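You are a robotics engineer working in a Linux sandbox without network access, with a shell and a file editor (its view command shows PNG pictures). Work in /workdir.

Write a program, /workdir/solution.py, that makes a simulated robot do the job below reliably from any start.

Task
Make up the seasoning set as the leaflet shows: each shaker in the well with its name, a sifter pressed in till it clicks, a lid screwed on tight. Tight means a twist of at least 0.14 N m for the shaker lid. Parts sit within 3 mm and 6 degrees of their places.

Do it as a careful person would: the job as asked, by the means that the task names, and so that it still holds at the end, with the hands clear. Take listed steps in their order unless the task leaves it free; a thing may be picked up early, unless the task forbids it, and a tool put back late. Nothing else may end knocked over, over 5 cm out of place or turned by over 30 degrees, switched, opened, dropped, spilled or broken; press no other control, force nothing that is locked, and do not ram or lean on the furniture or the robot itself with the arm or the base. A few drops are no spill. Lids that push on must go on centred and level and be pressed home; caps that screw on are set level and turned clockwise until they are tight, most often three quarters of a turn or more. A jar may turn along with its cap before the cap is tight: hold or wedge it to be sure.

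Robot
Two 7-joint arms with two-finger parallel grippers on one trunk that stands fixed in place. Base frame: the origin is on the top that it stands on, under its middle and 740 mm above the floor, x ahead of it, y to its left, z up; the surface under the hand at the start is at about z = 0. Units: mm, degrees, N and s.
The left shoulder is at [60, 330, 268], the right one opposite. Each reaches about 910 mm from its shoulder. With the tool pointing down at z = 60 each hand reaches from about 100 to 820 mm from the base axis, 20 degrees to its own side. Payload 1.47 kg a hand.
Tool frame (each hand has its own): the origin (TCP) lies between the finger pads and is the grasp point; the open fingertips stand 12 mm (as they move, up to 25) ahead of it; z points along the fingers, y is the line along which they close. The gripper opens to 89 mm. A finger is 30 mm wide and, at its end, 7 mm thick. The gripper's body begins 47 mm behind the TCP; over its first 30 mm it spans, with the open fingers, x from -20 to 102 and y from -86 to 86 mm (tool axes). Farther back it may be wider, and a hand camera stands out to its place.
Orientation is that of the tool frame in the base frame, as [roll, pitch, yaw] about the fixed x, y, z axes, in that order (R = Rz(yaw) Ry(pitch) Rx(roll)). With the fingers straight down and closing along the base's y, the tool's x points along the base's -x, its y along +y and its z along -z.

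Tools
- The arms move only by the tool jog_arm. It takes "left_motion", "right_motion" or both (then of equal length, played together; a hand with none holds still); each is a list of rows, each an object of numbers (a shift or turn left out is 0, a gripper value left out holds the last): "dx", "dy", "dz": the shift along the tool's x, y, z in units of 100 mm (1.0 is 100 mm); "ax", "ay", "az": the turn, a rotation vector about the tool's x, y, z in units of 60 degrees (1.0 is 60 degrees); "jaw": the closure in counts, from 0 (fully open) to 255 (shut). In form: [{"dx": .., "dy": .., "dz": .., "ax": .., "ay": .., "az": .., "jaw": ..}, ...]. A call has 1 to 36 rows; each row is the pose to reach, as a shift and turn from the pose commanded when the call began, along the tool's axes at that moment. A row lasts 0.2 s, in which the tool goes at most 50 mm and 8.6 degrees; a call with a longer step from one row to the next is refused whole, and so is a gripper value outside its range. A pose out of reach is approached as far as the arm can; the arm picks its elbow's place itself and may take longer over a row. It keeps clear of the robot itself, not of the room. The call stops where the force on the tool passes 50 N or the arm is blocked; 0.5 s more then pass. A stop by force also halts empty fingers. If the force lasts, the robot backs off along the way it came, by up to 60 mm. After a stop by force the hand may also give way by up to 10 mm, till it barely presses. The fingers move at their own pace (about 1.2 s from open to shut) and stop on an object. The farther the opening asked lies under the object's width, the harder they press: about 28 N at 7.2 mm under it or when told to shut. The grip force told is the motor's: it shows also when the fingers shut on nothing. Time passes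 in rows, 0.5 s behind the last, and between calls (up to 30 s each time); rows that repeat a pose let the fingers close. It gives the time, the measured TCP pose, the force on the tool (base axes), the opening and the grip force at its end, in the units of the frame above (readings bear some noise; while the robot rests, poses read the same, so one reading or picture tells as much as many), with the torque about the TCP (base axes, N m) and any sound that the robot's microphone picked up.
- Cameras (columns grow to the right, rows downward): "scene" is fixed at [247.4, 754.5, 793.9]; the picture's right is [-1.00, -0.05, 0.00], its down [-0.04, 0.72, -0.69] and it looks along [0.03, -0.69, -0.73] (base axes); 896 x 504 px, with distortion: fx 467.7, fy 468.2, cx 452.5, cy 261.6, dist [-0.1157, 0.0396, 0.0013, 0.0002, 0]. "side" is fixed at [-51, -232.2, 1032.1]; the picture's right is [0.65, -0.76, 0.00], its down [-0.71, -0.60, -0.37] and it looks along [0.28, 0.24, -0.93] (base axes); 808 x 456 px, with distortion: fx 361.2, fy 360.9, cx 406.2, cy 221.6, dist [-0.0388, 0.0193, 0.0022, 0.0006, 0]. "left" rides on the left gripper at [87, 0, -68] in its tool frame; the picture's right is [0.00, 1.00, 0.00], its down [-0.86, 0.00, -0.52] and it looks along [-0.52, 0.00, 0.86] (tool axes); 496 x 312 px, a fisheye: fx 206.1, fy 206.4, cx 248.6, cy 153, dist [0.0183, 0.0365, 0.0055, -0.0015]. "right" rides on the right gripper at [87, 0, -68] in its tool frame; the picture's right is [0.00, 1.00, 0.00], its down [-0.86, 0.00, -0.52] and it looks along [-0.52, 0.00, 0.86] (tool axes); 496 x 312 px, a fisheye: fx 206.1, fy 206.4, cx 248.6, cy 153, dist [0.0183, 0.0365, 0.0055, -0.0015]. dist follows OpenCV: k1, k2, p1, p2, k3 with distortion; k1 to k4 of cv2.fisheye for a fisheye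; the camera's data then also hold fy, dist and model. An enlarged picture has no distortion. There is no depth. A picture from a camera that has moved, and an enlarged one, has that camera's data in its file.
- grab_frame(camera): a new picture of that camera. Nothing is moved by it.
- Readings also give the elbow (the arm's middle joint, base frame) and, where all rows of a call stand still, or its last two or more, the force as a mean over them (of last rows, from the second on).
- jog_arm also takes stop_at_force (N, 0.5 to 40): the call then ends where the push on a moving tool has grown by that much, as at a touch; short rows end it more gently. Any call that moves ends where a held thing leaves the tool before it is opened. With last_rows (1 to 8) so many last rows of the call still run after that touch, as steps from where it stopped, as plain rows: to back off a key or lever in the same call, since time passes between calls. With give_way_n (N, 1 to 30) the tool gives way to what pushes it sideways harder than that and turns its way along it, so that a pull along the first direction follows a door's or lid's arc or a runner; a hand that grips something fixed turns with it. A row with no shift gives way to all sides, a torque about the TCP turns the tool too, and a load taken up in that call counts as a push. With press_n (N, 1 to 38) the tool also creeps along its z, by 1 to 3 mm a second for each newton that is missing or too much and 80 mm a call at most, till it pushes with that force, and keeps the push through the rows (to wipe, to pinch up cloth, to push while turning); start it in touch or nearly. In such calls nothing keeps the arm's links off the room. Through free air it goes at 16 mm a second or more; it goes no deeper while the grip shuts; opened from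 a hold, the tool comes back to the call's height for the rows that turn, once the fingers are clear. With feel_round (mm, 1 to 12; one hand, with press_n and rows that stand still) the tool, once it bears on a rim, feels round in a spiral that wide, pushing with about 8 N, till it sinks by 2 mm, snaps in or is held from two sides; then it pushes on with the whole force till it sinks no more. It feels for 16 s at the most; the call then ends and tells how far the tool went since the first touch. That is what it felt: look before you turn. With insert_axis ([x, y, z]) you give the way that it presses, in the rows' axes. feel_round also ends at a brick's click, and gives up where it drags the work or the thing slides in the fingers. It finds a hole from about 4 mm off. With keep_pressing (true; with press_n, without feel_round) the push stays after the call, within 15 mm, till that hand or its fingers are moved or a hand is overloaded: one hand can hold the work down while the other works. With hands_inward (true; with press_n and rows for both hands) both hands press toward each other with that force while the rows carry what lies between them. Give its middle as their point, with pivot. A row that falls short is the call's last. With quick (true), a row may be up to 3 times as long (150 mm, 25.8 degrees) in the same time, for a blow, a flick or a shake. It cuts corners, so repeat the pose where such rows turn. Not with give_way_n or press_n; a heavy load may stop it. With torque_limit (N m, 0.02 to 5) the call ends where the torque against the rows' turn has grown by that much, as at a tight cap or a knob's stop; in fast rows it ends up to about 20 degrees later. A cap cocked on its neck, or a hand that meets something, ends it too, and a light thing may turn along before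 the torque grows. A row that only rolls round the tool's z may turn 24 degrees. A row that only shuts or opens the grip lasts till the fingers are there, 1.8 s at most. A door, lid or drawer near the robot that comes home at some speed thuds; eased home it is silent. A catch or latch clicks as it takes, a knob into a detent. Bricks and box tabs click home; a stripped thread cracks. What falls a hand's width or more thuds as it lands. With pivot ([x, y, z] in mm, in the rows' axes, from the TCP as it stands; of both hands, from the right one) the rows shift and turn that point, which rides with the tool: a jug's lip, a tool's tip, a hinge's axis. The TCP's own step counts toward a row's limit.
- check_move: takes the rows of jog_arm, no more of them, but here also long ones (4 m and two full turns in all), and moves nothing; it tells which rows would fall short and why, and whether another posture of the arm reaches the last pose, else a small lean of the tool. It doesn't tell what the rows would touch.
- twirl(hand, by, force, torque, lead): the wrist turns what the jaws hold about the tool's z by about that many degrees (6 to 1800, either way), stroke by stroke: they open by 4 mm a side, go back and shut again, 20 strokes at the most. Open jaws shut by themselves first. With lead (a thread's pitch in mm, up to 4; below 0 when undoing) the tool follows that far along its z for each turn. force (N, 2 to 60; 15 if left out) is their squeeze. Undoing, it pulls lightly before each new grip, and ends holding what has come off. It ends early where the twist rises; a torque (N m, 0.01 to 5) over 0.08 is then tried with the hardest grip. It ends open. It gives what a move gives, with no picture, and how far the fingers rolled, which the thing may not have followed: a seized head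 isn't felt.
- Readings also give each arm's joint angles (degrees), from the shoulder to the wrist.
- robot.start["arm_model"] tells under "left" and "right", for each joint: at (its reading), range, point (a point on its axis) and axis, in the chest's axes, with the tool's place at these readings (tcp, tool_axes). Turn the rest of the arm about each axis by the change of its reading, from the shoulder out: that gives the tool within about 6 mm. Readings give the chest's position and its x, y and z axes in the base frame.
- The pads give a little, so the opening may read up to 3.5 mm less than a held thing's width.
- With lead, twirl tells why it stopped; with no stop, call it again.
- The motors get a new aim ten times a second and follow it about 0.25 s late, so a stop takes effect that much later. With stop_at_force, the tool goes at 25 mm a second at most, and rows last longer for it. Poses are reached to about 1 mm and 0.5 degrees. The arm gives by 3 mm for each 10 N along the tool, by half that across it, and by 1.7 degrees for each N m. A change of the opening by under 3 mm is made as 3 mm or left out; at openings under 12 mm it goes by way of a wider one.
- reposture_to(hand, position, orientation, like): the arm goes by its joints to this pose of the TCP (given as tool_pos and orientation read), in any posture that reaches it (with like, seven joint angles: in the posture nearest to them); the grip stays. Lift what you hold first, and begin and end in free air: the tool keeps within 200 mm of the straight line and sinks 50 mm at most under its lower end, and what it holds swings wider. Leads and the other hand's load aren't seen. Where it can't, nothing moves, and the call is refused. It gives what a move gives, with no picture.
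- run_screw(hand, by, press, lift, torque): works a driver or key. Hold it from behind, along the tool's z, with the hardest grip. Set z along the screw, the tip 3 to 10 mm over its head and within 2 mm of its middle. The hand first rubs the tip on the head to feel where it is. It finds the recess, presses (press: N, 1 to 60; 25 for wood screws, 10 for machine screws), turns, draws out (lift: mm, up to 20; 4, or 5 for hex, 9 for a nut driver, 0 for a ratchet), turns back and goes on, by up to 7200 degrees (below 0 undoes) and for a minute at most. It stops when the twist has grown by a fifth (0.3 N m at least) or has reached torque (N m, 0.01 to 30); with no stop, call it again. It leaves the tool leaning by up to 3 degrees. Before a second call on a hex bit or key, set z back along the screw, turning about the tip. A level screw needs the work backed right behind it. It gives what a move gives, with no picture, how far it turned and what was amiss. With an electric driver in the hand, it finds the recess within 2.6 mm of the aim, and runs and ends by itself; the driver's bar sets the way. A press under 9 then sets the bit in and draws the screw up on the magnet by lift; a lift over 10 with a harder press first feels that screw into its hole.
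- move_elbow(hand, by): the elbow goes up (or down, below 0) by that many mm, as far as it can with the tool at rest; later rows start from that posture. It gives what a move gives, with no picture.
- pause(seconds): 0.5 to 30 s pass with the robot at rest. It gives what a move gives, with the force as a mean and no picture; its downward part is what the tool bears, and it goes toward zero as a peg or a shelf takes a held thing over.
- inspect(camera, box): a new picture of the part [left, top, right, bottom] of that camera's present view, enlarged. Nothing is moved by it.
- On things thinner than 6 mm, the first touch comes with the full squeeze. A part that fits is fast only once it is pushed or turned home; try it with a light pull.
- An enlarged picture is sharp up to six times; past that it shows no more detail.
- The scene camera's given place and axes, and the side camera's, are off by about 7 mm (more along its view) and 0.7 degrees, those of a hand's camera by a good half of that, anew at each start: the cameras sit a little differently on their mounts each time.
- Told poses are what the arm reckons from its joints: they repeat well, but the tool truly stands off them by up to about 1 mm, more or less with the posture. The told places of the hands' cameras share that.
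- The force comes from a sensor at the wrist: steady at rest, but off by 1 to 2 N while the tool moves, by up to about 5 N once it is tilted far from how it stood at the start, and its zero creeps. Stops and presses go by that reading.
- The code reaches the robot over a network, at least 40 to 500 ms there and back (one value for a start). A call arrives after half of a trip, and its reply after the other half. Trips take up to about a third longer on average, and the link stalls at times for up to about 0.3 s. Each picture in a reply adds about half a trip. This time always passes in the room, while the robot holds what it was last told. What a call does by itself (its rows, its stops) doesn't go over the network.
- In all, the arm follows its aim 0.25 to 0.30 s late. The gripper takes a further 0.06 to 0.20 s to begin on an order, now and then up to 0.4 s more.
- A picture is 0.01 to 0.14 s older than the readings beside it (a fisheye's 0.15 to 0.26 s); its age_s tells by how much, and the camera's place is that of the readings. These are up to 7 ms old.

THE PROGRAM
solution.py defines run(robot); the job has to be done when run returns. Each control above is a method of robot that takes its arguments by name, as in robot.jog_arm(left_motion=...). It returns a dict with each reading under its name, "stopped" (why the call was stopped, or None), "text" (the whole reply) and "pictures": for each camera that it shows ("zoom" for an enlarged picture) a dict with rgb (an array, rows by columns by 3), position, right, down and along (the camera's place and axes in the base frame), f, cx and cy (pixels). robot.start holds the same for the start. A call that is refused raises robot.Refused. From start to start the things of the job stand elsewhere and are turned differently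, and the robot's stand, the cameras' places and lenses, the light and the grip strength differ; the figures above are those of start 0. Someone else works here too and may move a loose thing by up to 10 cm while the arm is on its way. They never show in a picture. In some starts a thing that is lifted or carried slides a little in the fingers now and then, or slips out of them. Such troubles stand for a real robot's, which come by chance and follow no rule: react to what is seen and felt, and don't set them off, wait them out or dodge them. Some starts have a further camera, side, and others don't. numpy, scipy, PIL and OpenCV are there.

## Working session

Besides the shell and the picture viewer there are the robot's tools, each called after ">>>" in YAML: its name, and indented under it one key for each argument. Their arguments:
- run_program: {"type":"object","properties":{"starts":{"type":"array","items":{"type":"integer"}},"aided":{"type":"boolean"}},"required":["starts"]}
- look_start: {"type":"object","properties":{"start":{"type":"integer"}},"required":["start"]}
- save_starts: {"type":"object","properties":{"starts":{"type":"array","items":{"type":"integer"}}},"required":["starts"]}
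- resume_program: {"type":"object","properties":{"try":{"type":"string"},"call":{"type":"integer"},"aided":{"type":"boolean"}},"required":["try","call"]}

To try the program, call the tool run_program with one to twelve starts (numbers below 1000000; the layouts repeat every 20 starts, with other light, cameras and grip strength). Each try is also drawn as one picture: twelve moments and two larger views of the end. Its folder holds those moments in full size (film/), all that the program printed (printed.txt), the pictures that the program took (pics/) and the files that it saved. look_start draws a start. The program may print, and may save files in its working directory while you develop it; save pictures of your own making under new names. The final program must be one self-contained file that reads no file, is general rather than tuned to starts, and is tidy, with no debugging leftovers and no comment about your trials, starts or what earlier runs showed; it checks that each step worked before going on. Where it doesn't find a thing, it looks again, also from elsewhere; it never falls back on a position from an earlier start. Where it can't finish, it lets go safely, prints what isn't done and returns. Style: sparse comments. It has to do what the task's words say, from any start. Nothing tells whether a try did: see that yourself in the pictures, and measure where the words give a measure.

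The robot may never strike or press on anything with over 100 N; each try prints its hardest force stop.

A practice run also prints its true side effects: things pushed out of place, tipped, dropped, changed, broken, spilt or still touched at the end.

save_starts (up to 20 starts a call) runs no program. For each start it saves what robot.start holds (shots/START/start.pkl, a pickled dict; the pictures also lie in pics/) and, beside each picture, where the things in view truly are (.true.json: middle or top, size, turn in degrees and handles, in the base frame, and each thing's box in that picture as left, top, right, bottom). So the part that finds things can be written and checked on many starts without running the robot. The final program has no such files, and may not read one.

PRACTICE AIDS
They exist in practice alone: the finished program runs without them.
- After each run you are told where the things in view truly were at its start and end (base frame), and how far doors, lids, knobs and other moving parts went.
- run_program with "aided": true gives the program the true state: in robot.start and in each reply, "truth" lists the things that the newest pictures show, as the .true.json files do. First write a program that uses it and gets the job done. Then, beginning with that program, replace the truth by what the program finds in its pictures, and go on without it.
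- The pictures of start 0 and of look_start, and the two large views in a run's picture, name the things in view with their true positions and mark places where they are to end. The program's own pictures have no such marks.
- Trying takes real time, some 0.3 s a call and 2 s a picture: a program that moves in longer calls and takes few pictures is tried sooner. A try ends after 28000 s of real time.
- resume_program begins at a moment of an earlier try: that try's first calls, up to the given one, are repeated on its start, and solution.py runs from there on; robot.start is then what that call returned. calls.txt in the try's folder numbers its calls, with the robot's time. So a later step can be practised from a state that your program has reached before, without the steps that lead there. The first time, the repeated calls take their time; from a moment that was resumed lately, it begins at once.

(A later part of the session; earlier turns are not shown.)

>>> run_program:
  starts: [0,3,13,14]
  aided: true

```text
start 0: the program ran to its end; ended at 1423 s after 780 calls; force stops 0; side effects: none; picture: runs/017_start0/film.png
truly, at the start (base frame, mm): seasoning block middle [307.0, 78.0, 15.0], turned -95.0 degrees; garlic shaker middle [321.0, 443.0, 46.0], turned -81.0 degrees; paprika shaker middle [258.0, 425.0, 46.0], turned 78.0 degrees; basil shaker middle [447.0, 426.0, 21.0], turned 38.0 degrees; pepper shaker middle [262.0, 288.0, 46.0], turned 1.0 degrees; sifter middle [253.0, -143.0, 16.0], turned 90.0 degrees; sifter middle [126.0, -240.0, 6.0], turned 17.0 degrees; sifter middle [353.0, -119.0, 16.0], turned 60.0 degrees; sifter middle [313.0, -207.0, 16.0], turned 110.0 degrees; shaker lid middle [220.0, -321.0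, 16.0], turned -10.0 degrees; shaker lid middle [298.0, -274.0, 20.0], turned 167.0 degrees; shaker lid middle [428.0, -275.0, 20.0], turned 159.0 degrees; shaker lid middle [424.0, -142.0, 20.0], turned -61.0 degrees; seasoning set leaflet middle [562.0, 199.0, 133.0], turned -90.0 degrees; lid board middle [325.0, -215.0, 5.0], turned -90.0 degrees; shaker board middle [310.0, 374.0, 5.0], turned -87.0 degrees
truly, at the end (base frame, mm): seasoning block middle [307.0, 78.0, 15.0], turned -95.0 degrees; garlic shaker middle [329.0, 189.0, 46.0], turned -95.0 degrees; paprika shaker middle [323.0, 114.0, 46.0], turned 176.0 degrees; basil shaker middle [316.0, 40.0, 46.0], turned -7.0 degrees; pepper shaker middle [309.0, -35.0, 46.0], turned 174.0 degrees; sifter middle [323.0, 114.0, 81.0], turned -64.0 degrees; sifter middle [309.0, -35.0, 81.0], turned -172.0 degrees; sifter middle [329.0, 189.0, 81.0], turned 85.0 degrees; sifter middle [316.0, 40.0, 81.0], turned -127.0 degrees; shaker lid middle [309.0, -35.0, 80.0], turned 24.0 degrees; shaker lid middle [316.0, 40.0, 80.0], turned 168.0 degrees; shaker lid middle [329.0, 189.0, 80.0], turned 178.0 degrees; shaker lid middle [323.0, 114.0, 80.0], turned -180.0 degrees; lid board middle [325.0, -215.0, 5.0], turned -90.0 degrees; shaker board middle [310.0, 374.0, 5.0], turned -87.0 degrees; basil plant middle [625.0, -511.0, 125.0], turned -90.0 degrees
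haker lid d=[ 0.1 -2.1 -0.1] tilt 0 yaw -61.0
#675 t1132 cpu0.0 take: right p [ 424.7 -144.1   38.4] head 115 slant 0 w 42.1 load [ 0.3  0.  18.6] lean [0. 0.]
#680 t1138 cpu0.7 gauge_load: load [ 1.2 -1.2 17.9] lean [ 0.1 -0.1] | truth shaker lid d=[ 1.2 -1.6  0.7] tilt 0 yaw -1.0
#681 t1138 cpu0.1 gauge_seat: paprika [324.2 112.7  80. ] head 175
   felt down to [324.2 112.9  86.2] short of goal [0.  0.1 9.2] F [-0.6, -0.5, 0.9]  | truth shaker lid d=[ 1.2 -2.1  0.2] tilt 0 yaw -1.0
   #686 screw_lid twirl [322.8 113.2  99.4] w 61.9 the twist at the wrist rose to the torque asked for ['fingers rolled: 543.0', 'strokes: 5']
#696 t1207 cpu0.3 examine: right lid [ 298.3 -275.9   20.5] tilt 0.0 yaw 6.5 s0.73 m0.81 | truth shaker lid d=[ 0.3 -1.9  0.5] tilt 0 yaw 167.0
#703 t1219 cpu0.0 take: right p [ 298.6 -275.6   39. ] head -8 slant 0 w 41.6 load [-0.3  0.  18.6] lean [0. 0.]
#709 t1228 cpu0.7 gauge_load: load [-1.3 -1.2 18.7] lean [-0.   0.1] | truth shaker lid d=[ 0.8 -1.6  0. ] tilt 0 yaw -11.0
#710 t1228 cpu0.1 gauge_seat: basil [317.4  38.3  80. ] head 175
   felt down to [317.4  37.9  86.3] short of goal [ 0.  -0.3  9.3] F [-0.5, -0.4, 0.9]  | truth shaker lid d=[ 0.4 -2.1  0.3] tilt 0 yaw -11.0
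   #719 screw_lid twirl [316.3  38.9  98.3] w 61.9 the twist at the wrist rose to the torque asked for ['fingers rolled: 535.0', 'strokes: 5']
#729 t1299 cpu0.3 examine: right lid [ 220.4 -322.4   16.9] tilt 20.4 yaw -117.2 s0.90 m0.90 | truth shaker lid d=[ 0.4 -1.4  0.9] tilt 20 yaw -10.0
#739 t1320 cpu0.0 take: right p [ 220.6 -326.4   38.8] head -160 slant 24 w 41.6 load [-9.6  0.  20. ] lean [ 0. 40.]
#748 t1336 cpu0.8 put_down: lid [ 365.4 -284.9   20. ] tilt 0.0 yaw -15.0 s0.00 m0.00 slant 40
#755 t1345 cpu0.3 examine: right lid [ 365.1 -287.    20. ] tilt 0.0 yaw 4.0 s0.71 m0.71 | truth shaker lid d=[ 0.1 -2.   0. ] tilt 0 yaw 95.0
#762 t1357 cpu0.0 take: right p [ 366.3 -286.8   38.9] head 64 slant 0 w 42.1 load [-0.5 -0.  18.8] lean [0. 0.]
#767 t1364 cpu0.8 gauge_load: load [-0.4 -1.1 19. ] lean [-0.2  0. ] | truth shaker lid d=[ 1.1 -2.   0. ] tilt 0 yaw -154.0
#768 t1364 cpu0.0 gauge_seat: pepper [310.3 -36.2  80. ] head 175
   felt down to [309.9 -36.6  85.8] short of goal [-0.4 -0.4  8.8] F [-0.3, -0.7, 0.9]  | truth shaker lid d=[ 0.9 -1.6 -0.2] tilt 0 yaw -154.0
   #775 screw_lid twirl [309.5 -35.7  99.5] w 61.9 the twist at the wrist rose to the torque asked for ['fingers rolled: 545.0', 'strokes: 5']
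calls 780 pictures 109 real 785 cpu 143

start 3: the program ran to its end; ended at 977 s after 622 calls; force stops 0; side effects: none; picture: runs/017_start3/film.png
truly, at the start (base frame, mm): seasoning block middle [300.0, 103.0, 15.0], turned -84.0 degrees; garlic shaker middle [366.0, 472.0, 46.0], turned -106.0 degrees; paprika shaker middle [274.0, 426.0, 46.0], turned -98.0 degrees; basil shaker middle [347.0, 311.0, 46.0], turned 79.0 degrees; pepper shaker middle [255.0, 356.0, 46.0], turned 1.0 degrees; sifter middle [255.0, -143.0, 16.0], turned 90.0 degrees; sifter middle [254.0, -215.0, 16.0], turned 90.0 degrees; sifter middle [345.0, -126.0, 16.0], turned 1.0 degrees; sifter middle [366.0, -231.0, 16.0], turned -3.0 degrees; shaker lid middle [193.0, -274.0, 10.0], turned -157.0 degrees; shaker lid middle [326.0, -287.0, 20.0], turned 90.0 degrees; shaker lid middle [401.0, -169.0, 20.0], turned -166.0 degrees; shaker lid middle [408.0, -309.0, 20.0], turned 178.0 degrees; lid board middle [326.0, -215.0, 5.0], turned -90.0 degrees; seasoning set leaflet middle [568.0, 84.0, 133.0], turned -87.0 degrees; basil plant middle [625.0, -511.0, 125.0], turned -90.0 degrees
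truly, at the end (base frame, mm): seasoning block middle [300.0, 103.0, 15.0], turned -84.0 degrees; garlic shaker middle [301.0, 216.0, 46.0], turned 6.0 degrees; paprika shaker middle [308.0, 141.0, 46.0], turned 5.0 degrees; basil shaker middle [316.0, 67.0, 46.0], turned -174.0 degrees; pepper shaker middle [323.0, -8.0, 46.0], turned 4.0 degrees; sifter middle [308.0, 141.0, 81.0], turned -39.0 degrees; sifter middle [323.0, -8.0, 81.0], turned -146.0 degrees; sifter middle [301.0, 216.0, 81.0], turned -99.0 degrees; sifter middle [316.0, 67.0, 81.0], turned 111.0 degrees; shaker lid middle [323.0, -8.0, 80.0], turned 117.0 degrees; shaker lid middle [308.0, 141.0, 80.0], turned 111.0 degrees; shaker lid middle [301.0, 216.0, 80.0], turned -169.0 degrees; shaker lid middle [316.0, 67.0, 80.0], turned 99.0 degrees; lid board middle [326.0, -215.0, 5.0], turned -90.0 degrees; shaker board middle [320.0, 380.0, 5.0], turned -90.0 degrees; basil plant middle [625.0, -511.0, 125.0], turned -90.0 degrees
2.8  86.6] short of goal [-0.1  0.3  9.6] F [-0.9, 0.4, 0.2]  | truth shaker lid d=[-0.5  1.8  0.6] tilt 0 yaw -69.0
   #519 screw_lid twirl [307.7 141.2  98.9] w 60.7 the twist at the wrist rose to the torque asked for ['fingers rolled: 548.0', 'strokes: 5']
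#529 t774 cpu0.3 examine: right lid [ 407.5 -307.4   20.4] tilt 0.0 yaw 10.4 s0.85 m0.93 | truth shaker lid d=[-0.5  1.6  0.4] tilt 0 yaw 178.0
#538 t789 cpu0.0 take: right p [ 407.7 -307.7   38.6] head 86 slant 0 w 42.1 load [ 0.1  0.  18.3] lean [0. 0.]
#544 t795 cpu0.8 gauge_load: load [-1.7  1.8 18.3] lean [ 0.1 -0.3] | truth shaker lid d=[-0.1  1.5  0.8] tilt 0 yaw -82.0
#545 t795 cpu0.1 gauge_seat: basil [316.2  68.1  80. ] head -174
   felt down to [316.1  67.9  86.3] short of goal [ 0.  -0.3  9.3] F [-0.7, -0.2, 0.3]  | truth shaker lid d=[0.1 1.9 0.3] tilt 0 yaw -82.0
   #553 screw_lid twirl [315.3  66.7  99.2] w 62.3 the twist at the wrist rose to the torque asked for ['fingers rolled: 554.0', 'strokes: 5']
#563 t857 cpu0.4 examine: right lid [ 192.8 -272.7   10.3] tilt 0.0 yaw 11.8 s0.96 m0.96 | truth shaker lid d=[-0.2  1.3  0.3] tilt 0 yaw -157.0
   !! fetch/go/travel reposture_to reposture_to was refused: it found no way there; nothing moved
   !! fetch/go/travel reposture_to reposture_to was refused: it found no way there; nothing moved
   !! fetch/go/travel reposture_to reposture_to was refused: it found no way there; nothing moved
   !! fetch/go/travel reposture_to reposture_to was refused: it found no way there; nothing moved
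#582 t879 cpu0.0 take: right p [ 194.6 -272.6   33.1] head -3 slant 30 w 42.1 load [ 9.5 -0.  20.7] lean [  0. -30.]
#590 t893 cpu0.4 put_down: lid [ 334.9 -209.5   20. ] tilt 0.0 yaw 45.0 s0.00 m0.00 slant 30
#597 t900 cpu0.3 examine: right lid [ 335.2 -208.1   20.6] tilt 0.0 yaw 5.5 s0.83 m0.93 | truth shaker lid d=[-0.8  0.9  0.6] tilt 0 yaw -124.0
#605 t915 cpu0.0 take: right p [ 335.2 -208.1   39.7] head 125 slant 0 w 41.2 load [-0.1  0.  19.1] lean [0. 0.]
#610 t920 cpu0.8 gauge_load: load [-1.8  1.4 19. ] lean [ 0.  -0.1] | truth shaker lid d=[0.1 0.9 0.1] tilt 0 yaw -64.0
#611 t920 cpu0.1 gauge_seat: pepper [324.1  -6.1  80. ] head -174
   felt down to [323.8  -6.1  86.5] short of goal [-0.3  0.   9.5] F [-0.8, 0.0, 0.2]  | truth shaker lid d=[-0.2  0.9  0.5] tilt 0 yaw -64.0
   #617 screw_lid twirl [322.5  -8.3 100.8] w 62.1 the twist at the wrist rose to the torque asked for ['fingers rolled: 528.0', 'strokes: 5']
calls 622 pictures 99 real 556 cpu 63

start 13: the program ran to its end; ended at 2043 s after 902 calls; force stops 0; side effects: none; picture: runs/017_start13/film.png
truly, at the start (base frame, mm): seasoning block middle [259.0, 155.0, 15.0], turned -93.0 degrees; garlic shaker middle [417.0, 511.0, 21.0], turned 93.0 degrees; paprika shaker middle [203.0, 575.0, 21.0], turned 0.0 degrees; basil shaker middle [299.0, 354.0, 46.0], turned 113.0 degrees; pepper shaker middle [259.0, 464.0, 46.0], turned -101.0 degrees; sifter middle [80.0, 10.0, 6.0], turned -82.0 degrees; sifter middle [203.0, -165.0, 16.0], turned 90.0 degrees; sifter middle [292.0, -78.0, 16.0], turned -77.0 degrees; sifter middle [285.0, -142.0, 16.0], turned -134.0 degrees; shaker lid middle [169.0, -241.0, 20.0], turned -156.0 degrees; shaker lid middle [271.0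, -254.0, 20.0], turned 161.0 degrees; shaker lid middle [378.0, -80.0, 20.0], turned 80.0 degrees; shaker lid middle [362.0, -214.0, 20.0], turned 100.0 degrees; seasoning set leaflet middle [513.0, 228.0, 133.0], turned -83.0 degrees; lid board middle [275.0, -165.0, 5.0], turned -90.0 degrees; basil plant middle [575.0, -461.0, 125.0], turned -90.0 degrees
truly, at the end (base frame, mm): seasoning block middle [259.0, 155.0, 15.0], turned -93.0 degrees; garlic shaker middle [277.0, 267.0, 46.0], turned 176.0 degrees; paprika shaker middle [273.0, 192.0, 46.0], turned -92.0 degrees; basil shaker middle [269.0, 116.0, 46.0], turned 177.0 degrees; pepper shaker middle [265.0, 42.0, 46.0], turned 176.0 degrees; sifter middle [80.0, 10.0, 6.0], turned -82.0 degrees; sifter middle [273.0, 192.0, 81.0], turned -105.0 degrees; sifter middle [392.0, 278.0, 6.0], turned -113.0 degrees; sifter middle [277.0, 267.0, 81.0], turned 12.0 degrees; shaker lid middle [169.0, -241.0, 20.0], turned -156.0 degrees; shaker lid middle [271.0, -254.0, 20.0], turned 161.0 degrees; shaker lid middle [277.0, 267.0, 80.0], turned 61.0 degrees; shaker lid middle [273.0, 192.0, 80.0], turned 98.0 degrees; basil plant middle [575.0, -461.0, 125.0], turned -90.0 degrees; shaker board middle [270.0, 430.0, 5.0], turned -90.0 degrees; lid board middle [275.0, -165.0, 5.0], turned -90.0 degrees
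 tilt 0.0 yaw 7.1 s0.93 m0.92 | truth sifter d=[0.2 1.1 0.5] tilt 0 yaw -113.0
there is no pose for it
#789 t1705 cpu0.5 examine: left sifter [392.2 279.    6.5] tilt 0.0 yaw 7.0 s0.95 m0.95 | truth sifter d=[0.2 1.  0.5] tilt 0 yaw -113.0
there is no pose for it
#803 t1746 cpu0.7 examine: left sifter [392.2 279.    6.2] tilt 0.0 yaw 7.0 s0.94 m0.94 | truth sifter d=[0.2 1.  0.2] tilt 0 yaw -113.0
there is no pose for it
#813 t1780 cpu0.5 examine: left sifter [392.2 279.1   6.6] tilt 0.0 yaw 7.0 s0.91 m0.90 | truth sifter d=[0.2 1.1 0.6] tilt 0 yaw -113.0
there is no pose for it
#823 t1812 cpu0.5 examine: left sifter [392.4 279.1   6. ] tilt 0.0 yaw 7.1 s0.94 m0.94 | truth sifter d=[0.4 1.1 0. ] tilt 0 yaw -113.0
there is no pose for it
#833 t1846 cpu0.5 examine: left sifter [392.1 279.1   6.4] tilt 0.0 yaw 7.1 s0.92 m0.92 | truth sifter d=[0.1 1.1 0.4] tilt 0 yaw -113.0
there is no pose for it
#841 t1875 cpu0.4 examine: left lid [378.5 -79.5  20. ] tilt 0.0 yaw -0.1 s0.97 m0.96 | truth shaker lid d=[0.5 0.5 0. ] tilt 0 yaw 80.0
#849 t1888 cpu0.0 take: left p [379.2 -79.4  40. ] head 0 slant 0 w 41.2 load [-0.6 -0.  19.9] lean [0. 0.]
#855 t1895 cpu0.7 gauge_load: load [-0.5  0.7 20.3] lean [0.1 0.1] | truth shaker lid d=[0.5 0.9 0.3] tilt 0 yaw -119.0
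#856 t1895 cpu0.1 gauge_seat: garlic [277.8 267.2  80. ] head 162
   felt down to [277.9 267.   86. ] short of goal [ 0.1 -0.2  9. ] F [0.3, 0.0, -0.4]  | truth shaker lid d=[0.9 1.  0. ] tilt 0 yaw -119.0
   #862 screw_lid twirl [277.4 266.5 100.7] w 61.7 the twist at the wrist rose to the torque asked for ['fingers rolled: 548.0', 'strokes: 5']
#874 t1964 cpu0.3 examine: right lid [ 362.9 -215.2   20.3] tilt 0.0 yaw 1.1 s0.91 m0.91 | truth shaker lid d=[ 0.9 -1.2  0.3] tilt 0 yaw 100.0
#882 t1977 cpu0.0 take: right p [ 363.2 -215.    39. ] head 1 slant 0 w 41.2 load [-0.5  0.  18.8] lean [0. 0.]
#889 t1985 cpu0.8 gauge_load: load [-2.1 -0.7 18.8] lean [ 0.1 -0.3] | truth shaker lid d=[ 1.2 -1.3  0.9] tilt 0 yaw -84.0
#890 t1985 cpu0.1 gauge_seat: paprika [275.1 190.3  80. ] head 177
   felt down to [274.8 190.9  86.2] short of goal [-0.3  0.6  9.2] F [-0.5, 0.5, -0.2]  | truth shaker lid d=[ 1.8 -1.1  0.2] tilt 0 yaw -84.0
   #896 screw_lid twirl [273.1 192.   99.7] w 62.0 the twist at the wrist rose to the torque asked for ['fingers rolled: 532.0', 'strokes: 5']
not done: the basil sifter
not done: the basil lid
not done: the pepper sifter
not done: the pepper lid
calls 902 pictures 152 real 1588 cpu 808

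start 14: the program ran to its end; ended at 1574 s after 1003 calls; force stops 0; side effects: none; picture: runs/017_start14/film.png
truly, at the start (base frame, mm): seasoning block middle [312.0, 105.0, 15.0], turned -84.0 degrees; garlic shaker middle [388.0, 464.0, 46.0], turned -91.0 degrees; paprika shaker middle [281.0, 423.0, 46.0], turned 113.0 degrees; basil shaker middle [424.0, 389.0, 43.0], turned -44.0 degrees; pepper shaker middle [268.0, 358.0, 46.0], turned -92.0 degrees; sifter middle [253.0, -143.0, 16.0], turned 90.0 degrees; sifter middle [253.0, -215.0, 16.0], turned 90.0 degrees; sifter middle [367.0, -212.0, 16.0], turned -143.0 degrees; sifter middle [289.0, -288.0, 16.0], turned -93.0 degrees; shaker lid middle [228.0, -294.0, 20.0], turned 30.0 degrees; shaker lid middle [434.0, -209.0, 20.0], turned -61.0 degrees; shaker lid middle [313.0, -119.0, 20.0], turned 96.0 degrees; shaker lid middle [420.0, -330.0, 17.0], turned -146.0 degrees; seasoning set leaflet middle [564.0, 96.0, 133.0], turned -89.0 degrees; lid board middle [325.0, -215.0, 5.0], turned -90.0 degrees; basil plant middle [625.0, -511.0, 125.0], turned -90.0 degrees
truly, at the end (base frame, mm): seasoning block middle [312.0, 105.0, 15.0], turned -84.0 degrees; garlic shaker middle [313.0, 217.0, 46.0], turned 96.0 degrees; paprika shaker middle [321.0, 143.0, 46.0], turned -174.0 degrees; basil shaker middle [329.0, 69.0, 46.0], turned -84.0 degrees; pepper shaker middle [337.0, -5.0, 46.0], turned -174.0 degrees; sifter middle [313.0, 217.0, 81.0], turned -114.0 degrees; sifter middle [329.0, 69.0, 81.0], turned -145.0 degrees; sifter middle [321.0, 143.0, 81.0], turned 36.0 degrees; sifter middle [337.0, -5.0, 81.0], turned -99.0 degrees; shaker lid middle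 [228.0, -294.0, 20.0], turned 30.0 degrees; shaker lid middle [434.0, -209.0, 20.0], turned -61.0 degrees; shaker lid middle [182.0, 31.0, 10.0], turned -105.0 degrees; shaker lid middle [420.0, -330.0, 17.0], turned -146.0 degrees; lid board middle [325.0, -215.0, 5.0], turned -90.0 degrees; shaker board middle [313.0, 405.0, 5.0], turned -88.0 degrees; basil plant middle [625.0, -511.0, 125.0], turned -90.0 degrees
gauge_load: load [-0.9 -0.4 18.7] lean [0.1 0. ] | truth shaker lid d=[-0.2  0.3 -0.2] tilt 0 yaw -47.0
the place for the garlic lid was not where it had been
#852 t1334 cpu0.8 gauge_load: load [-0.9 -0.4 18.7] lean [0.1 0.1] | truth shaker lid d=[-0.3  0.7  0.5] tilt 0 yaw -47.0
the place for the garlic lid was not where it had been
#864 t1351 cpu0.9 gauge_load: load [-1.1 -0.4 18.6] lean [0.1 0.1] | truth shaker lid d=[-0.4 -0.1  0.3] tilt 0 yaw -47.0
the place for the garlic lid was not where it had been
#879 t1375 cpu0.4 put_down: lid [185.   14.3  10. ] tilt 0.0 yaw -137.1 s0.00 m0.00 slant 0
#885 t1386 cpu0.3 examine: left lid [185.1  14.7  10.2] tilt 0.0 yaw -0.2 s0.92 m0.92 | truth shaker lid d=[0.1 0.7 0.2] tilt 0 yaw -115.0
#893 t1403 cpu0.0 take: left p [184.9  14.8  29.3] head 150 slant 0 w 41.7 load [-0.1  0.  18.9] lean [0. 0.]
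#899 t1412 cpu0.8 gauge_load: load [ 0.2 -0.2 19.6] lean [-0.1 -0.2] | truth shaker lid d=[-0.   0.3 -0.2] tilt 0 yaw 111.0
the place for the garlic lid was not where it had been
#911 t1429 cpu0.8 gauge_load: load [ 0.3 -0.2 19.4] lean [-0.1 -0.2] | truth shaker lid d=[-0.2  0.3  0.3] tilt 0 yaw 111.0
the place for the garlic lid was not where it had been
#923 t1445 cpu0.8 gauge_load: load [ 0.1 -0.4 19.1] lean [-0.1 -0.2] | truth shaker lid d=[-0.3  0.6  0.7] tilt 0 yaw 111.0
the place for the garlic lid was not where it had been
#935 t1462 cpu0.8 gauge_load: load [ 0.1 -0.6 19.4] lean [-0.1 -0.2] | truth shaker lid d=[-0.2  0.4  0.1] tilt 0 yaw 111.0
the place for the garlic lid was not where it had been
#950 t1488 cpu0.4 put_down: lid [185.1  15.3  10. ] tilt 0.0 yaw -179.9 s0.00 m0.00 slant 0
#956 t1499 cpu0.3 examine: left lid [184.6  15.4  10.1] tilt 0.0 yaw -0.1 s0.91 m0.94 | truth shaker lid d=[0.6 0.4 0.1] tilt 0 yaw 75.0
#964 t1515 cpu0.0 take: left p [185.   15.   29.2] head 150 slant 0 w 40.5 load [ 0.1  0.  18.9] lean [0. 0.]
#970 t1524 cpu0.7 gauge_load: load [ 0.9 -0.5 19. ] lean [-0.1  0.1] | truth shaker lid d=[-0.2  0.5  0.6] tilt 0 yaw -69.0
the place for the garlic lid was not where it had been
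#982 t1540 cpu0.8 gauge_load: load [ 0.5 -0.4 19. ] lean [-0.1  0.2] | truth shaker lid d=[-0.4  0.2 -0.1] tilt 0 yaw -69.0
the place for the garlic lid was not where it had been
#997 t1564 cpu0.4 put_down: lid [185.   30.1  10. ] tilt 0.0 yaw -179.4 s0.00 m0.00 slant 0
not done: the garlic lid
not done: the paprika lid
not done: the basil lid
not done: the pepper lid
calls 1003 pictures 215 real 933 cpu 118
```

View /workdir/runs/017_start0/film.png

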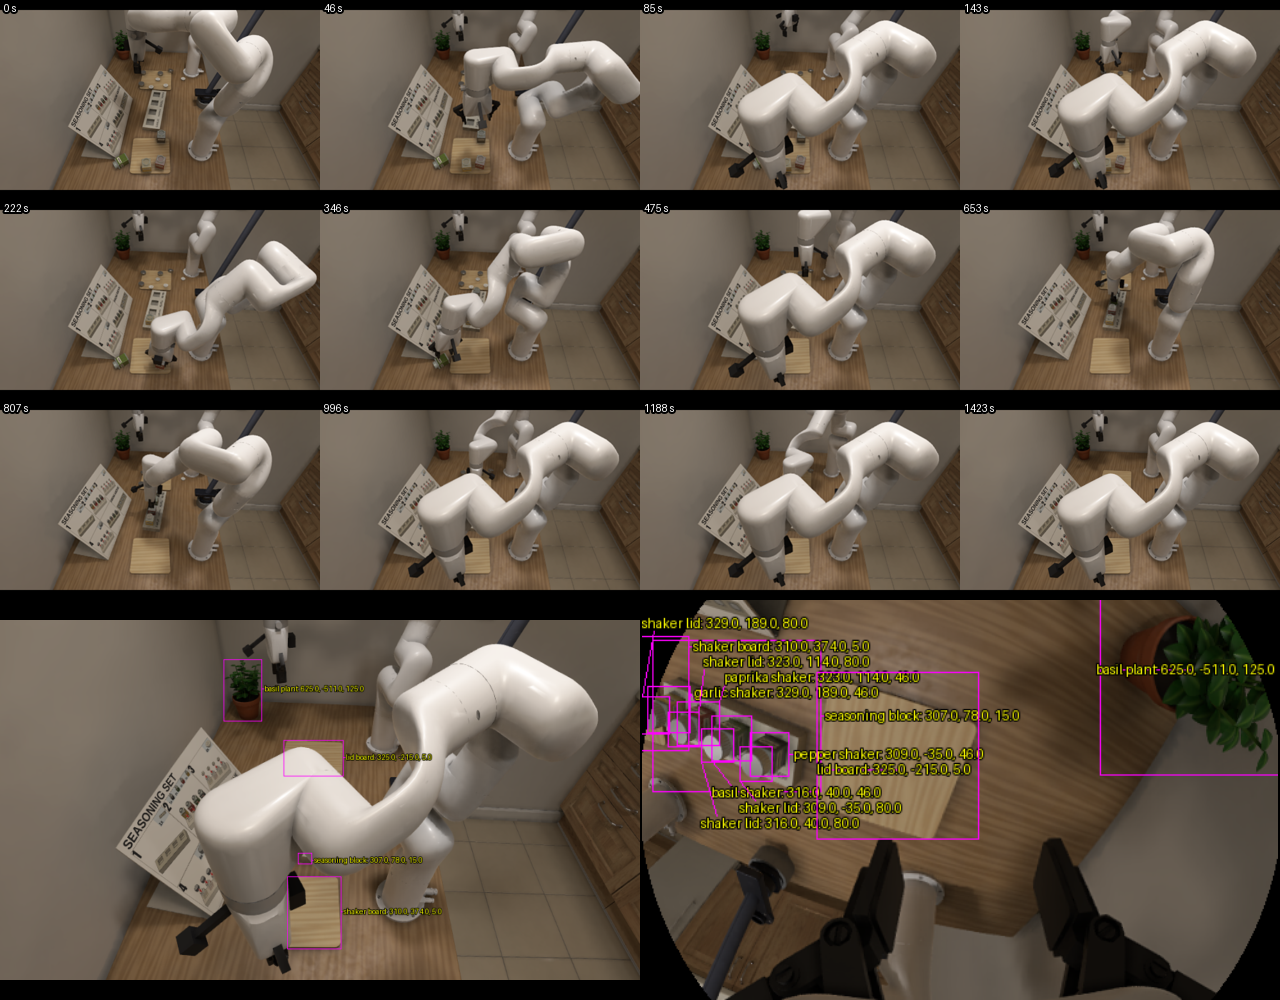

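```bash
cd /workdir/runs && cut -c1-200 017_start13/printed.txt | head -130 | grep -v "gauge_\|felt down"
```

```text
#104 t112 cpu18.9 survey: {'garlic': 0, 'paprika': 1, 'basil': 2, 'pepper': 3} [-0.2  1.1 -5.6 -0.2  0.3 -0.3] [-3.9  1.8  3.2 -0.3  0.   0.1]
  block [259.7 153.8  15. ] tilt 0.0 yaw -93.5 s0.00 m0.93
  leaflet [486.6 225.  132.3] tilt 27.0 yaw -83.2 s0.80 m0.30
  shaker board [270.3 431.    5. ] tilt 0.0 yaw -0.0 s2.41 m0.59
  lid board [ 275.9 -165.9    5. ] tilt 0.0 yaw -0.0 s1.38 m0.56
  shaker [259.3 465.   46.1] tilt 0.6 yaw 79.1 s1.63 m0.65
  shaker [299.3 355.   46.1] tilt 0.2 yaw 23.3 s1.34 m0.57
  shaker [203.1 576.   21. ] tilt 90.8 yaw -74.8 s1.20 m0.79
  shaker [417.7 511.4  21.1] tilt 89.4 yaw -47.1 s0.89 m0.63
  sifter [ 285.7 -143.1   15.6] tilt 0.2 yaw 46.2 s0.87 m0.87
  sifter [ 203.5 -166.    15.4] tilt 0.8 yaw 29.9 s0.85 m0.85
  sifter [292.8 -79.   15.5] tilt 0.1 yaw 43.1 s0.84 m0.84
  lid [378.8 -81.2  19.9] tilt 1.9 yaw 0.4 s0.81 m0.81
  lid [ 362.7 -215.3   20. ] tilt 2.1 yaw 1.1 s0.72 m0.72
  lid [ 169.  -242.2   19.1] tilt 2.2 yaw 0.4 s0.71 m0.71
  lid [ 271.5 -254.9   19.8] tilt 1.8 yaw 1.4 s0.70 m0.70
#116 t137 cpu0.9 examine: left pepper [259.2 465.1  46.2] tilt 0.0 yaw 78.7 s1.17 m0.88 | truth pepper shaker d=[0.2 1.1 0.2] tilt 0 yaw -101.0
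#125 t152 cpu0.0 take: left p [259.2 465.   68.2] head -102 slant 0 w 41.9 load [-0.3  0.  22.1] lean [0. 0.]
#153 t186 cpu0.9 examine: left basil [299.5 354.9  46.2] tilt 0.0 yaw 22.7 s1.15 m0.85 | truth basil shaker d=[0.5 0.9 0.2] tilt 0 yaw 113.0
#160 t198 cpu0.0 take: left p [299.  354.8  68.5] head 113 slant 0 w 41.9 load [-0.1  0.  22.3] lean [0. 0.]
#183 t230 cpu1.0 examine: left paprika [203.  575.9  21.9] tilt 90.1 yaw -51.7 s1.13 m0.82 | truth paprika shaker d=[0.  0.9 0.9] tilt 90 yaw 0.0
#191 t241 cpu0.0 take: left p [202.7 582.6  31.6] head 90 slant 30 w 41.9 load [-0.6  0.  11.9] lean [ 0. 60.]
#199 t256 cpu0.3 put_down: paprika [304.9 479.7  46. ] tilt 0.0 yaw -60.0 s0.00 m0.00 slant 60
#208 t267 cpu1.2 examine: left paprika [305.5 479.6  46. ] tilt 0.0 yaw 30.5 s1.09 m0.85 | truth paprika shaker d=[ 0.5  0.6 -0. ] tilt 0 yaw -150.0
#215 t278 cpu0.0 take: left p [306.5 479.3  67.8] head 120 slant 0 w 41.9 load [ 0.5 -0.  21.7] lean [0. 0.]
#247 t319 cpu1.1 examine: left garlic [417.4 511.7  21.9] tilt 90.2 yaw 135.5 s1.16 m0.97 | truth garlic shaker d=[0.4 0.7 0.9] tilt 90 yaw 93.0
#255 t334 cpu0.0 take: left p [417.7 512.2  33.7] head 3 slant 1 w 41.9 load [-0.4  0.  11.8] lean [ 0. 90.]
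#263 t349 cpu0.6 put_down: garlic [425.7 524.9  21. ] tilt 90.0 yaw 110.4 s0.00 m0.00 slant 0
#269 t356 cpu1.2 examine: left garlic [425.8 525.5  21.9] tilt 90.0 yaw 70.3 s0.99 m0.79 | truth garlic shaker d=[0.8 0.5 0.9] tilt 90 yaw -120.0
#278 t370 cpu0.0 take: left p [420.6 528.6  31.8] head 150 slant 30 w 41.9 load [ 0.4 -0.  11.7] lean [ 0. 60.]
#287 t386 cpu0.4 put_down: garlic [425.3 524.5  36. ] tilt 0.0 yaw -90.0 s0.00 m0.00 slant 60
#301 t404 cpu1.2 examine: left garlic [425.7 525.   35.9] tilt 0.0 yaw 1.0 s1.09 m0.82 | truth garlic shaker d=[ 0.7  1.  -0.1] tilt 0 yaw 1.0
#309 t418 cpu0.0 take: left p [425.8 524.7  58.1] head 1 slant 0 w 41.9 load [-0.1  0.  22. ] lean [0. 0.]
#336 t453 cpu0.3 examine: left sifter [292.7 -77.7  16.3] tilt 0.0 yaw 42.8 s0.97 m0.97 | truth sifter d=[0.7 0.3 0.3] tilt 0 yaw -77.0
#343 t464 cpu0.0 take: left p [292.4 -78.9  40.5] head -62 slant 0 w 32.3 load [-1.2 -0.  24.1] lean [0. 0.]
   !! insert/go/travel/_logged/call/rest pause the sifter has slipped out of the left hand
   !! insert/go/travel reposture_to the sifter has slipped out of the left hand
the sifter has slipped out of the left hand
#356 t483 cpu0.9 seek: sifter [327.6 264.1 112.4]
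  lid [ 271.5 -254.9   19.8] tilt 1.8 yaw 1.4 s0.70 m0.70
  sifter [392.3 279.1   5.8] tilt 1.3 yaw 66.4 s0.74 m0.74
#367 t508 cpu0.4 examine: left sifter [ 285.6 -141.6   16.5] tilt 0.0 yaw 46.4 s0.97 m0.96 | truth sifter d=[0.6 0.4 0.5] tilt 0 yaw -134.0
#374 t519 cpu0.0 take: left p [ 285.6 -141.5   40.7] head 32 slant 0 w 32.3 load [ 0.1  0.  24.1] lean [0. 0.]
   #397 press_sifter jog_arm [279.  267.7 110.6] w 0.0  ['heard: snap']
#409 t574 cpu0.3 examine: left sifter [ 203.6 -164.7   16.1] tilt 0.0 yaw 30.0 s0.96 m0.95 | truth sifter d=[0.6 0.3 0.1] tilt 0 yaw 90.0
#416 t584 cpu0.0 take: left p [ 203.8 -165.5   40.7] head 30 slant 0 w 33.7 load [-0.1 -0.  24.5] lean [0. 0.]
   #439 press_sifter jog_arm [275.  191.5 110.3] w 0.0  ['heard: snap']
#455 t648 cpu0.5 examine: left sifter [392.4 279.    5.9] tilt 0.0 yaw 7.0 s0.92 m0.91 | truth sifter d=[ 0.4  1.  -0.1] tilt 0 yaw -113.0
there is no pose for it
#465 t677 cpu0.5 examine: left sifter [392.2 279.1   6.5] tilt 0.0 yaw 7.0 s0.94 m0.94 | truth sifter d=[0.2 1.1 0.5] tilt 0 yaw -113.0
there is no pose for it
#479 t720 cpu0.7 examine: left sifter [392.3 279.    6.5] tilt 0.0 yaw 7.1 s0.95 m0.95 | truth sifter d=[0.3 1.  0.5] tilt 0 yaw -113.0
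there is no pose for it
#489 t753 cpu0.4 examine: left sifter [392.3 279.    6. ] tilt 0.0 yaw 7.0 s0.92 m0.92 | truth sifter d=[0.3 1.  0. ] tilt 0 yaw -113.0
there is no pose for it
#499 t788 cpu0.5 examine: left sifter [392.2 279.1   6.2] tilt 0.0 yaw 7.0 s0.95 m0.94 | truth sifter d=[0.2 1.1 0.2] tilt 0 yaw -113.0
there is no pose for it
#509 t820 cpu0.3 examine: left sifter [392.3 278.9   6.1] tilt 0.0 yaw 7.0 s0.93 m0.92 | truth sifter d=[0.3 0.9 0.1] tilt 0 yaw -113.0
there is no pose for it
#519 t849 cpu0.5 examine: left sifter [392.3 279.2   6.1] tilt 0.0 yaw 7.1 s0.94 m0.94 | truth sifter d=[0.3 1.2 0.1] tilt 0 yaw -113.0
there is no pose for it
#533 t889 cpu0.6 examine: left sifter [392.3 279.2   6.5] tilt 0.0 yaw 7.1 s0.94 m0.94 | truth sifter d=[0.3 1.2 0.5] tilt 0 yaw -113.0
there is no pose for it
#543 t920 cpu0.5 examine: left sifter [392.3 279.1   6.3] tilt 0.0 yaw 7.0 s0.93 m0.93 | truth sifter d=[0.3 1.1 0.3] tilt 0 yaw -113.0
there is no pose for it
#553 t951 cpu0.4 examine: left sifter [392.4 279.1   5.8] tilt 0.0 yaw 7.1 s0.93 m0.93 | truth sifter d=[ 0.4  1.1 -0.2] tilt 0 yaw -113.0
there is no pose for it
#563 t984 cpu0.5 examine: left sifter [392.5 279.3   6. ] tilt 0.0 yaw 7.0 s0.92 m0.92 | truth sifter d=[0.5 1.3 0. ] tilt 0 yaw -113.0
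there is no pose for it
#573 t1014 cpu0.5 examine: left sifter [392.3 278.9   6.4] tilt 0.0 yaw 7.0 s0.95 m0.95 | truth sifter d=[0.3 0.9 0.4] tilt 0 yaw -113.0
there is no pose for it
#587 t1056 cpu0.7 examine: left sifter [392.3 278.9   6.5] tilt 0.0 yaw 7.1 s0.94 m0.94 | truth sifter d=[0.3 0.9 0.5] tilt 0 yaw -113.0
there is no pose for it
#597 t1089 cpu0.4 examine: left sifter [392.3 279.2   6. ] tilt 0.0 yaw 7.0 s0.92 m0.91 | truth sifter d=[ 0.3  1.2 -0. ] tilt 0 yaw -113.0
there is no pose for it
#607 t1122 cpu0.5 examine: left sifter [392.2 279.1   6.4] tilt 0.0 yaw 7.0 s0.94 m0.94 | truth sifter d=[0.2 1.1 0.4] tilt 0 yaw -113.0
there is no pose for it
#617 t1154 cpu0.5 examine: left sifter [392.5 279.    6.1] tilt 0.0 yaw 7.0 s0.93 m0.92 | truth sifter d=[0.5 1.  0.1] tilt 0 yaw -113.0
there is no pose for it
#627 t1189 cpu0.5 examine: left sifter [392.1 279.2   6.2] tilt 0.0 yaw 7.0 s0.92 m0.92 | truth sifter d=[0.1 1.2 0.2] tilt 0 yaw -113.0
there is no pose for it
#641 t1230 cpu0.7 examine: left sifter [392.2 279.2   6.4] tilt 0.0 yaw 7.1 s0.95 m0.94 | truth sifter d=[0.2 1.2 0.4] tilt 0 yaw -113.0
there is no pose for it
#651 t1263 cpu0.5 examine: left sifter [392.3 279.2   6.5] tilt 0.0 yaw 7.0 s0.93 m0.92 | truth sifter d=[0.3 1.2 0.5] tilt 0 yaw -113.0
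there is no pose for it
#661 t1294 cpu0.4 examine: left sifter [392.4 279.1   6.3] tilt 0.0 yaw 7.1 s0.91 m0.91 | truth sifter d=[0.4 1.1 0.3] tilt 0 yaw -113.0
there is no pose for it
#671 t1323 cpu0.5 examine: left sifter [392.2 279.1   6.4] tilt 0.0 yaw 7.0 s0.93 m0.93 | truth sifter d=[0.2 1.1 0.4] tilt 0 yaw -113.0
there is no pose for it
#681 t1355 cpu0.5 examine: left sifter [392.3 279.1   6.2] tilt 0.0 yaw 7.0 s0.95 m0.95 | truth sifter d=[0.3 1.1 0.2] tilt 0 yaw -113.0
there is no pose for it
#695 t1395 cpu0.7 examine: left sifter [392.2 279.3   6.6] tilt 0.0 yaw 7.0 s0.94 m0.94 | truth sifter d=[0.2 1.3 0.6] tilt 0 yaw -113.0
there is no pose for it
#705 t1428 cpu0.4 examine: left sifter [392.3 279.1   6.3] tilt 0.0 yaw 7.0 s0.93 m0.93 | truth sifter d=[0.3 1.1 0.3] tilt 0 yaw -113.0
there is no pose for it
#715 t1460 cpu0.4 examine: left sifter [392.4 279.1   5.8] tilt 0.0 yaw 7.0 s0.93 m0.93 | truth sifter d=[ 0.4  1.1 -0.2] tilt 0 yaw -113.0
there is no pose for it
#725 t1494 cpu0.5 examine: left sifter [392.4 279.1   6.2] tilt 0.0 yaw 7.1 s0.90 m0.90 | truth sifter d=[0.4 1.1 0.2] tilt 0 yaw -113.0
there is no pose for it
#735 t1529 cpu0.5 examine: left sifter [392.2 279.1   6.3] tilt 0.0 yaw 7.0 s0.95 m0.94 | truth sifter d=[0.2 1.1 0.3] tilt 0 yaw -113.0
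there is no pose for it
#749 t1570 cpu0.7 examine: left sifter [392.4 279.3   6.1] tilt 0.0 yaw 7.0 s0.94 m0.94 | truth sifter d=[0.4 1.3 0.1] tilt 0 yaw -113.0
there is no pose for it
#759 t1605 cpu0.5 examine: left sifter [392.1 279.    6.4] tilt 0.0 yaw 7.0 s0.93 m0.93 | truth sifter d=[0.1 1.  0.4] tilt 0 yaw -113.0
there is no pose for it
#769 t1639 cpu0.5 examine: left sifter [392.3 278.8   6.5] tilt 0.0 yaw 7.0 s0.95 m0.94 | truth sifter d=[0.3 0.8 0.5] tilt 0 yaw -113.0
there is no pose for it
#779 t1672 cpu0.5 examine: left sifter [392.2 279.1   6.5] tilt 0.0 yaw 7.1 s0.93 m0.92 | truth sifter d=[0.2 1.1 0.5] tilt 0 yaw -113.0
there is no pose for it
#789 t1705 cpu0.5 examine: left sifter [392.2 279.    6.5] tilt 0.0 yaw 7.0 s0.95 m0.95 | truth sifter d=[0.2 1.  0.5] tilt 0 yaw -113.0
there is no pose for it
```

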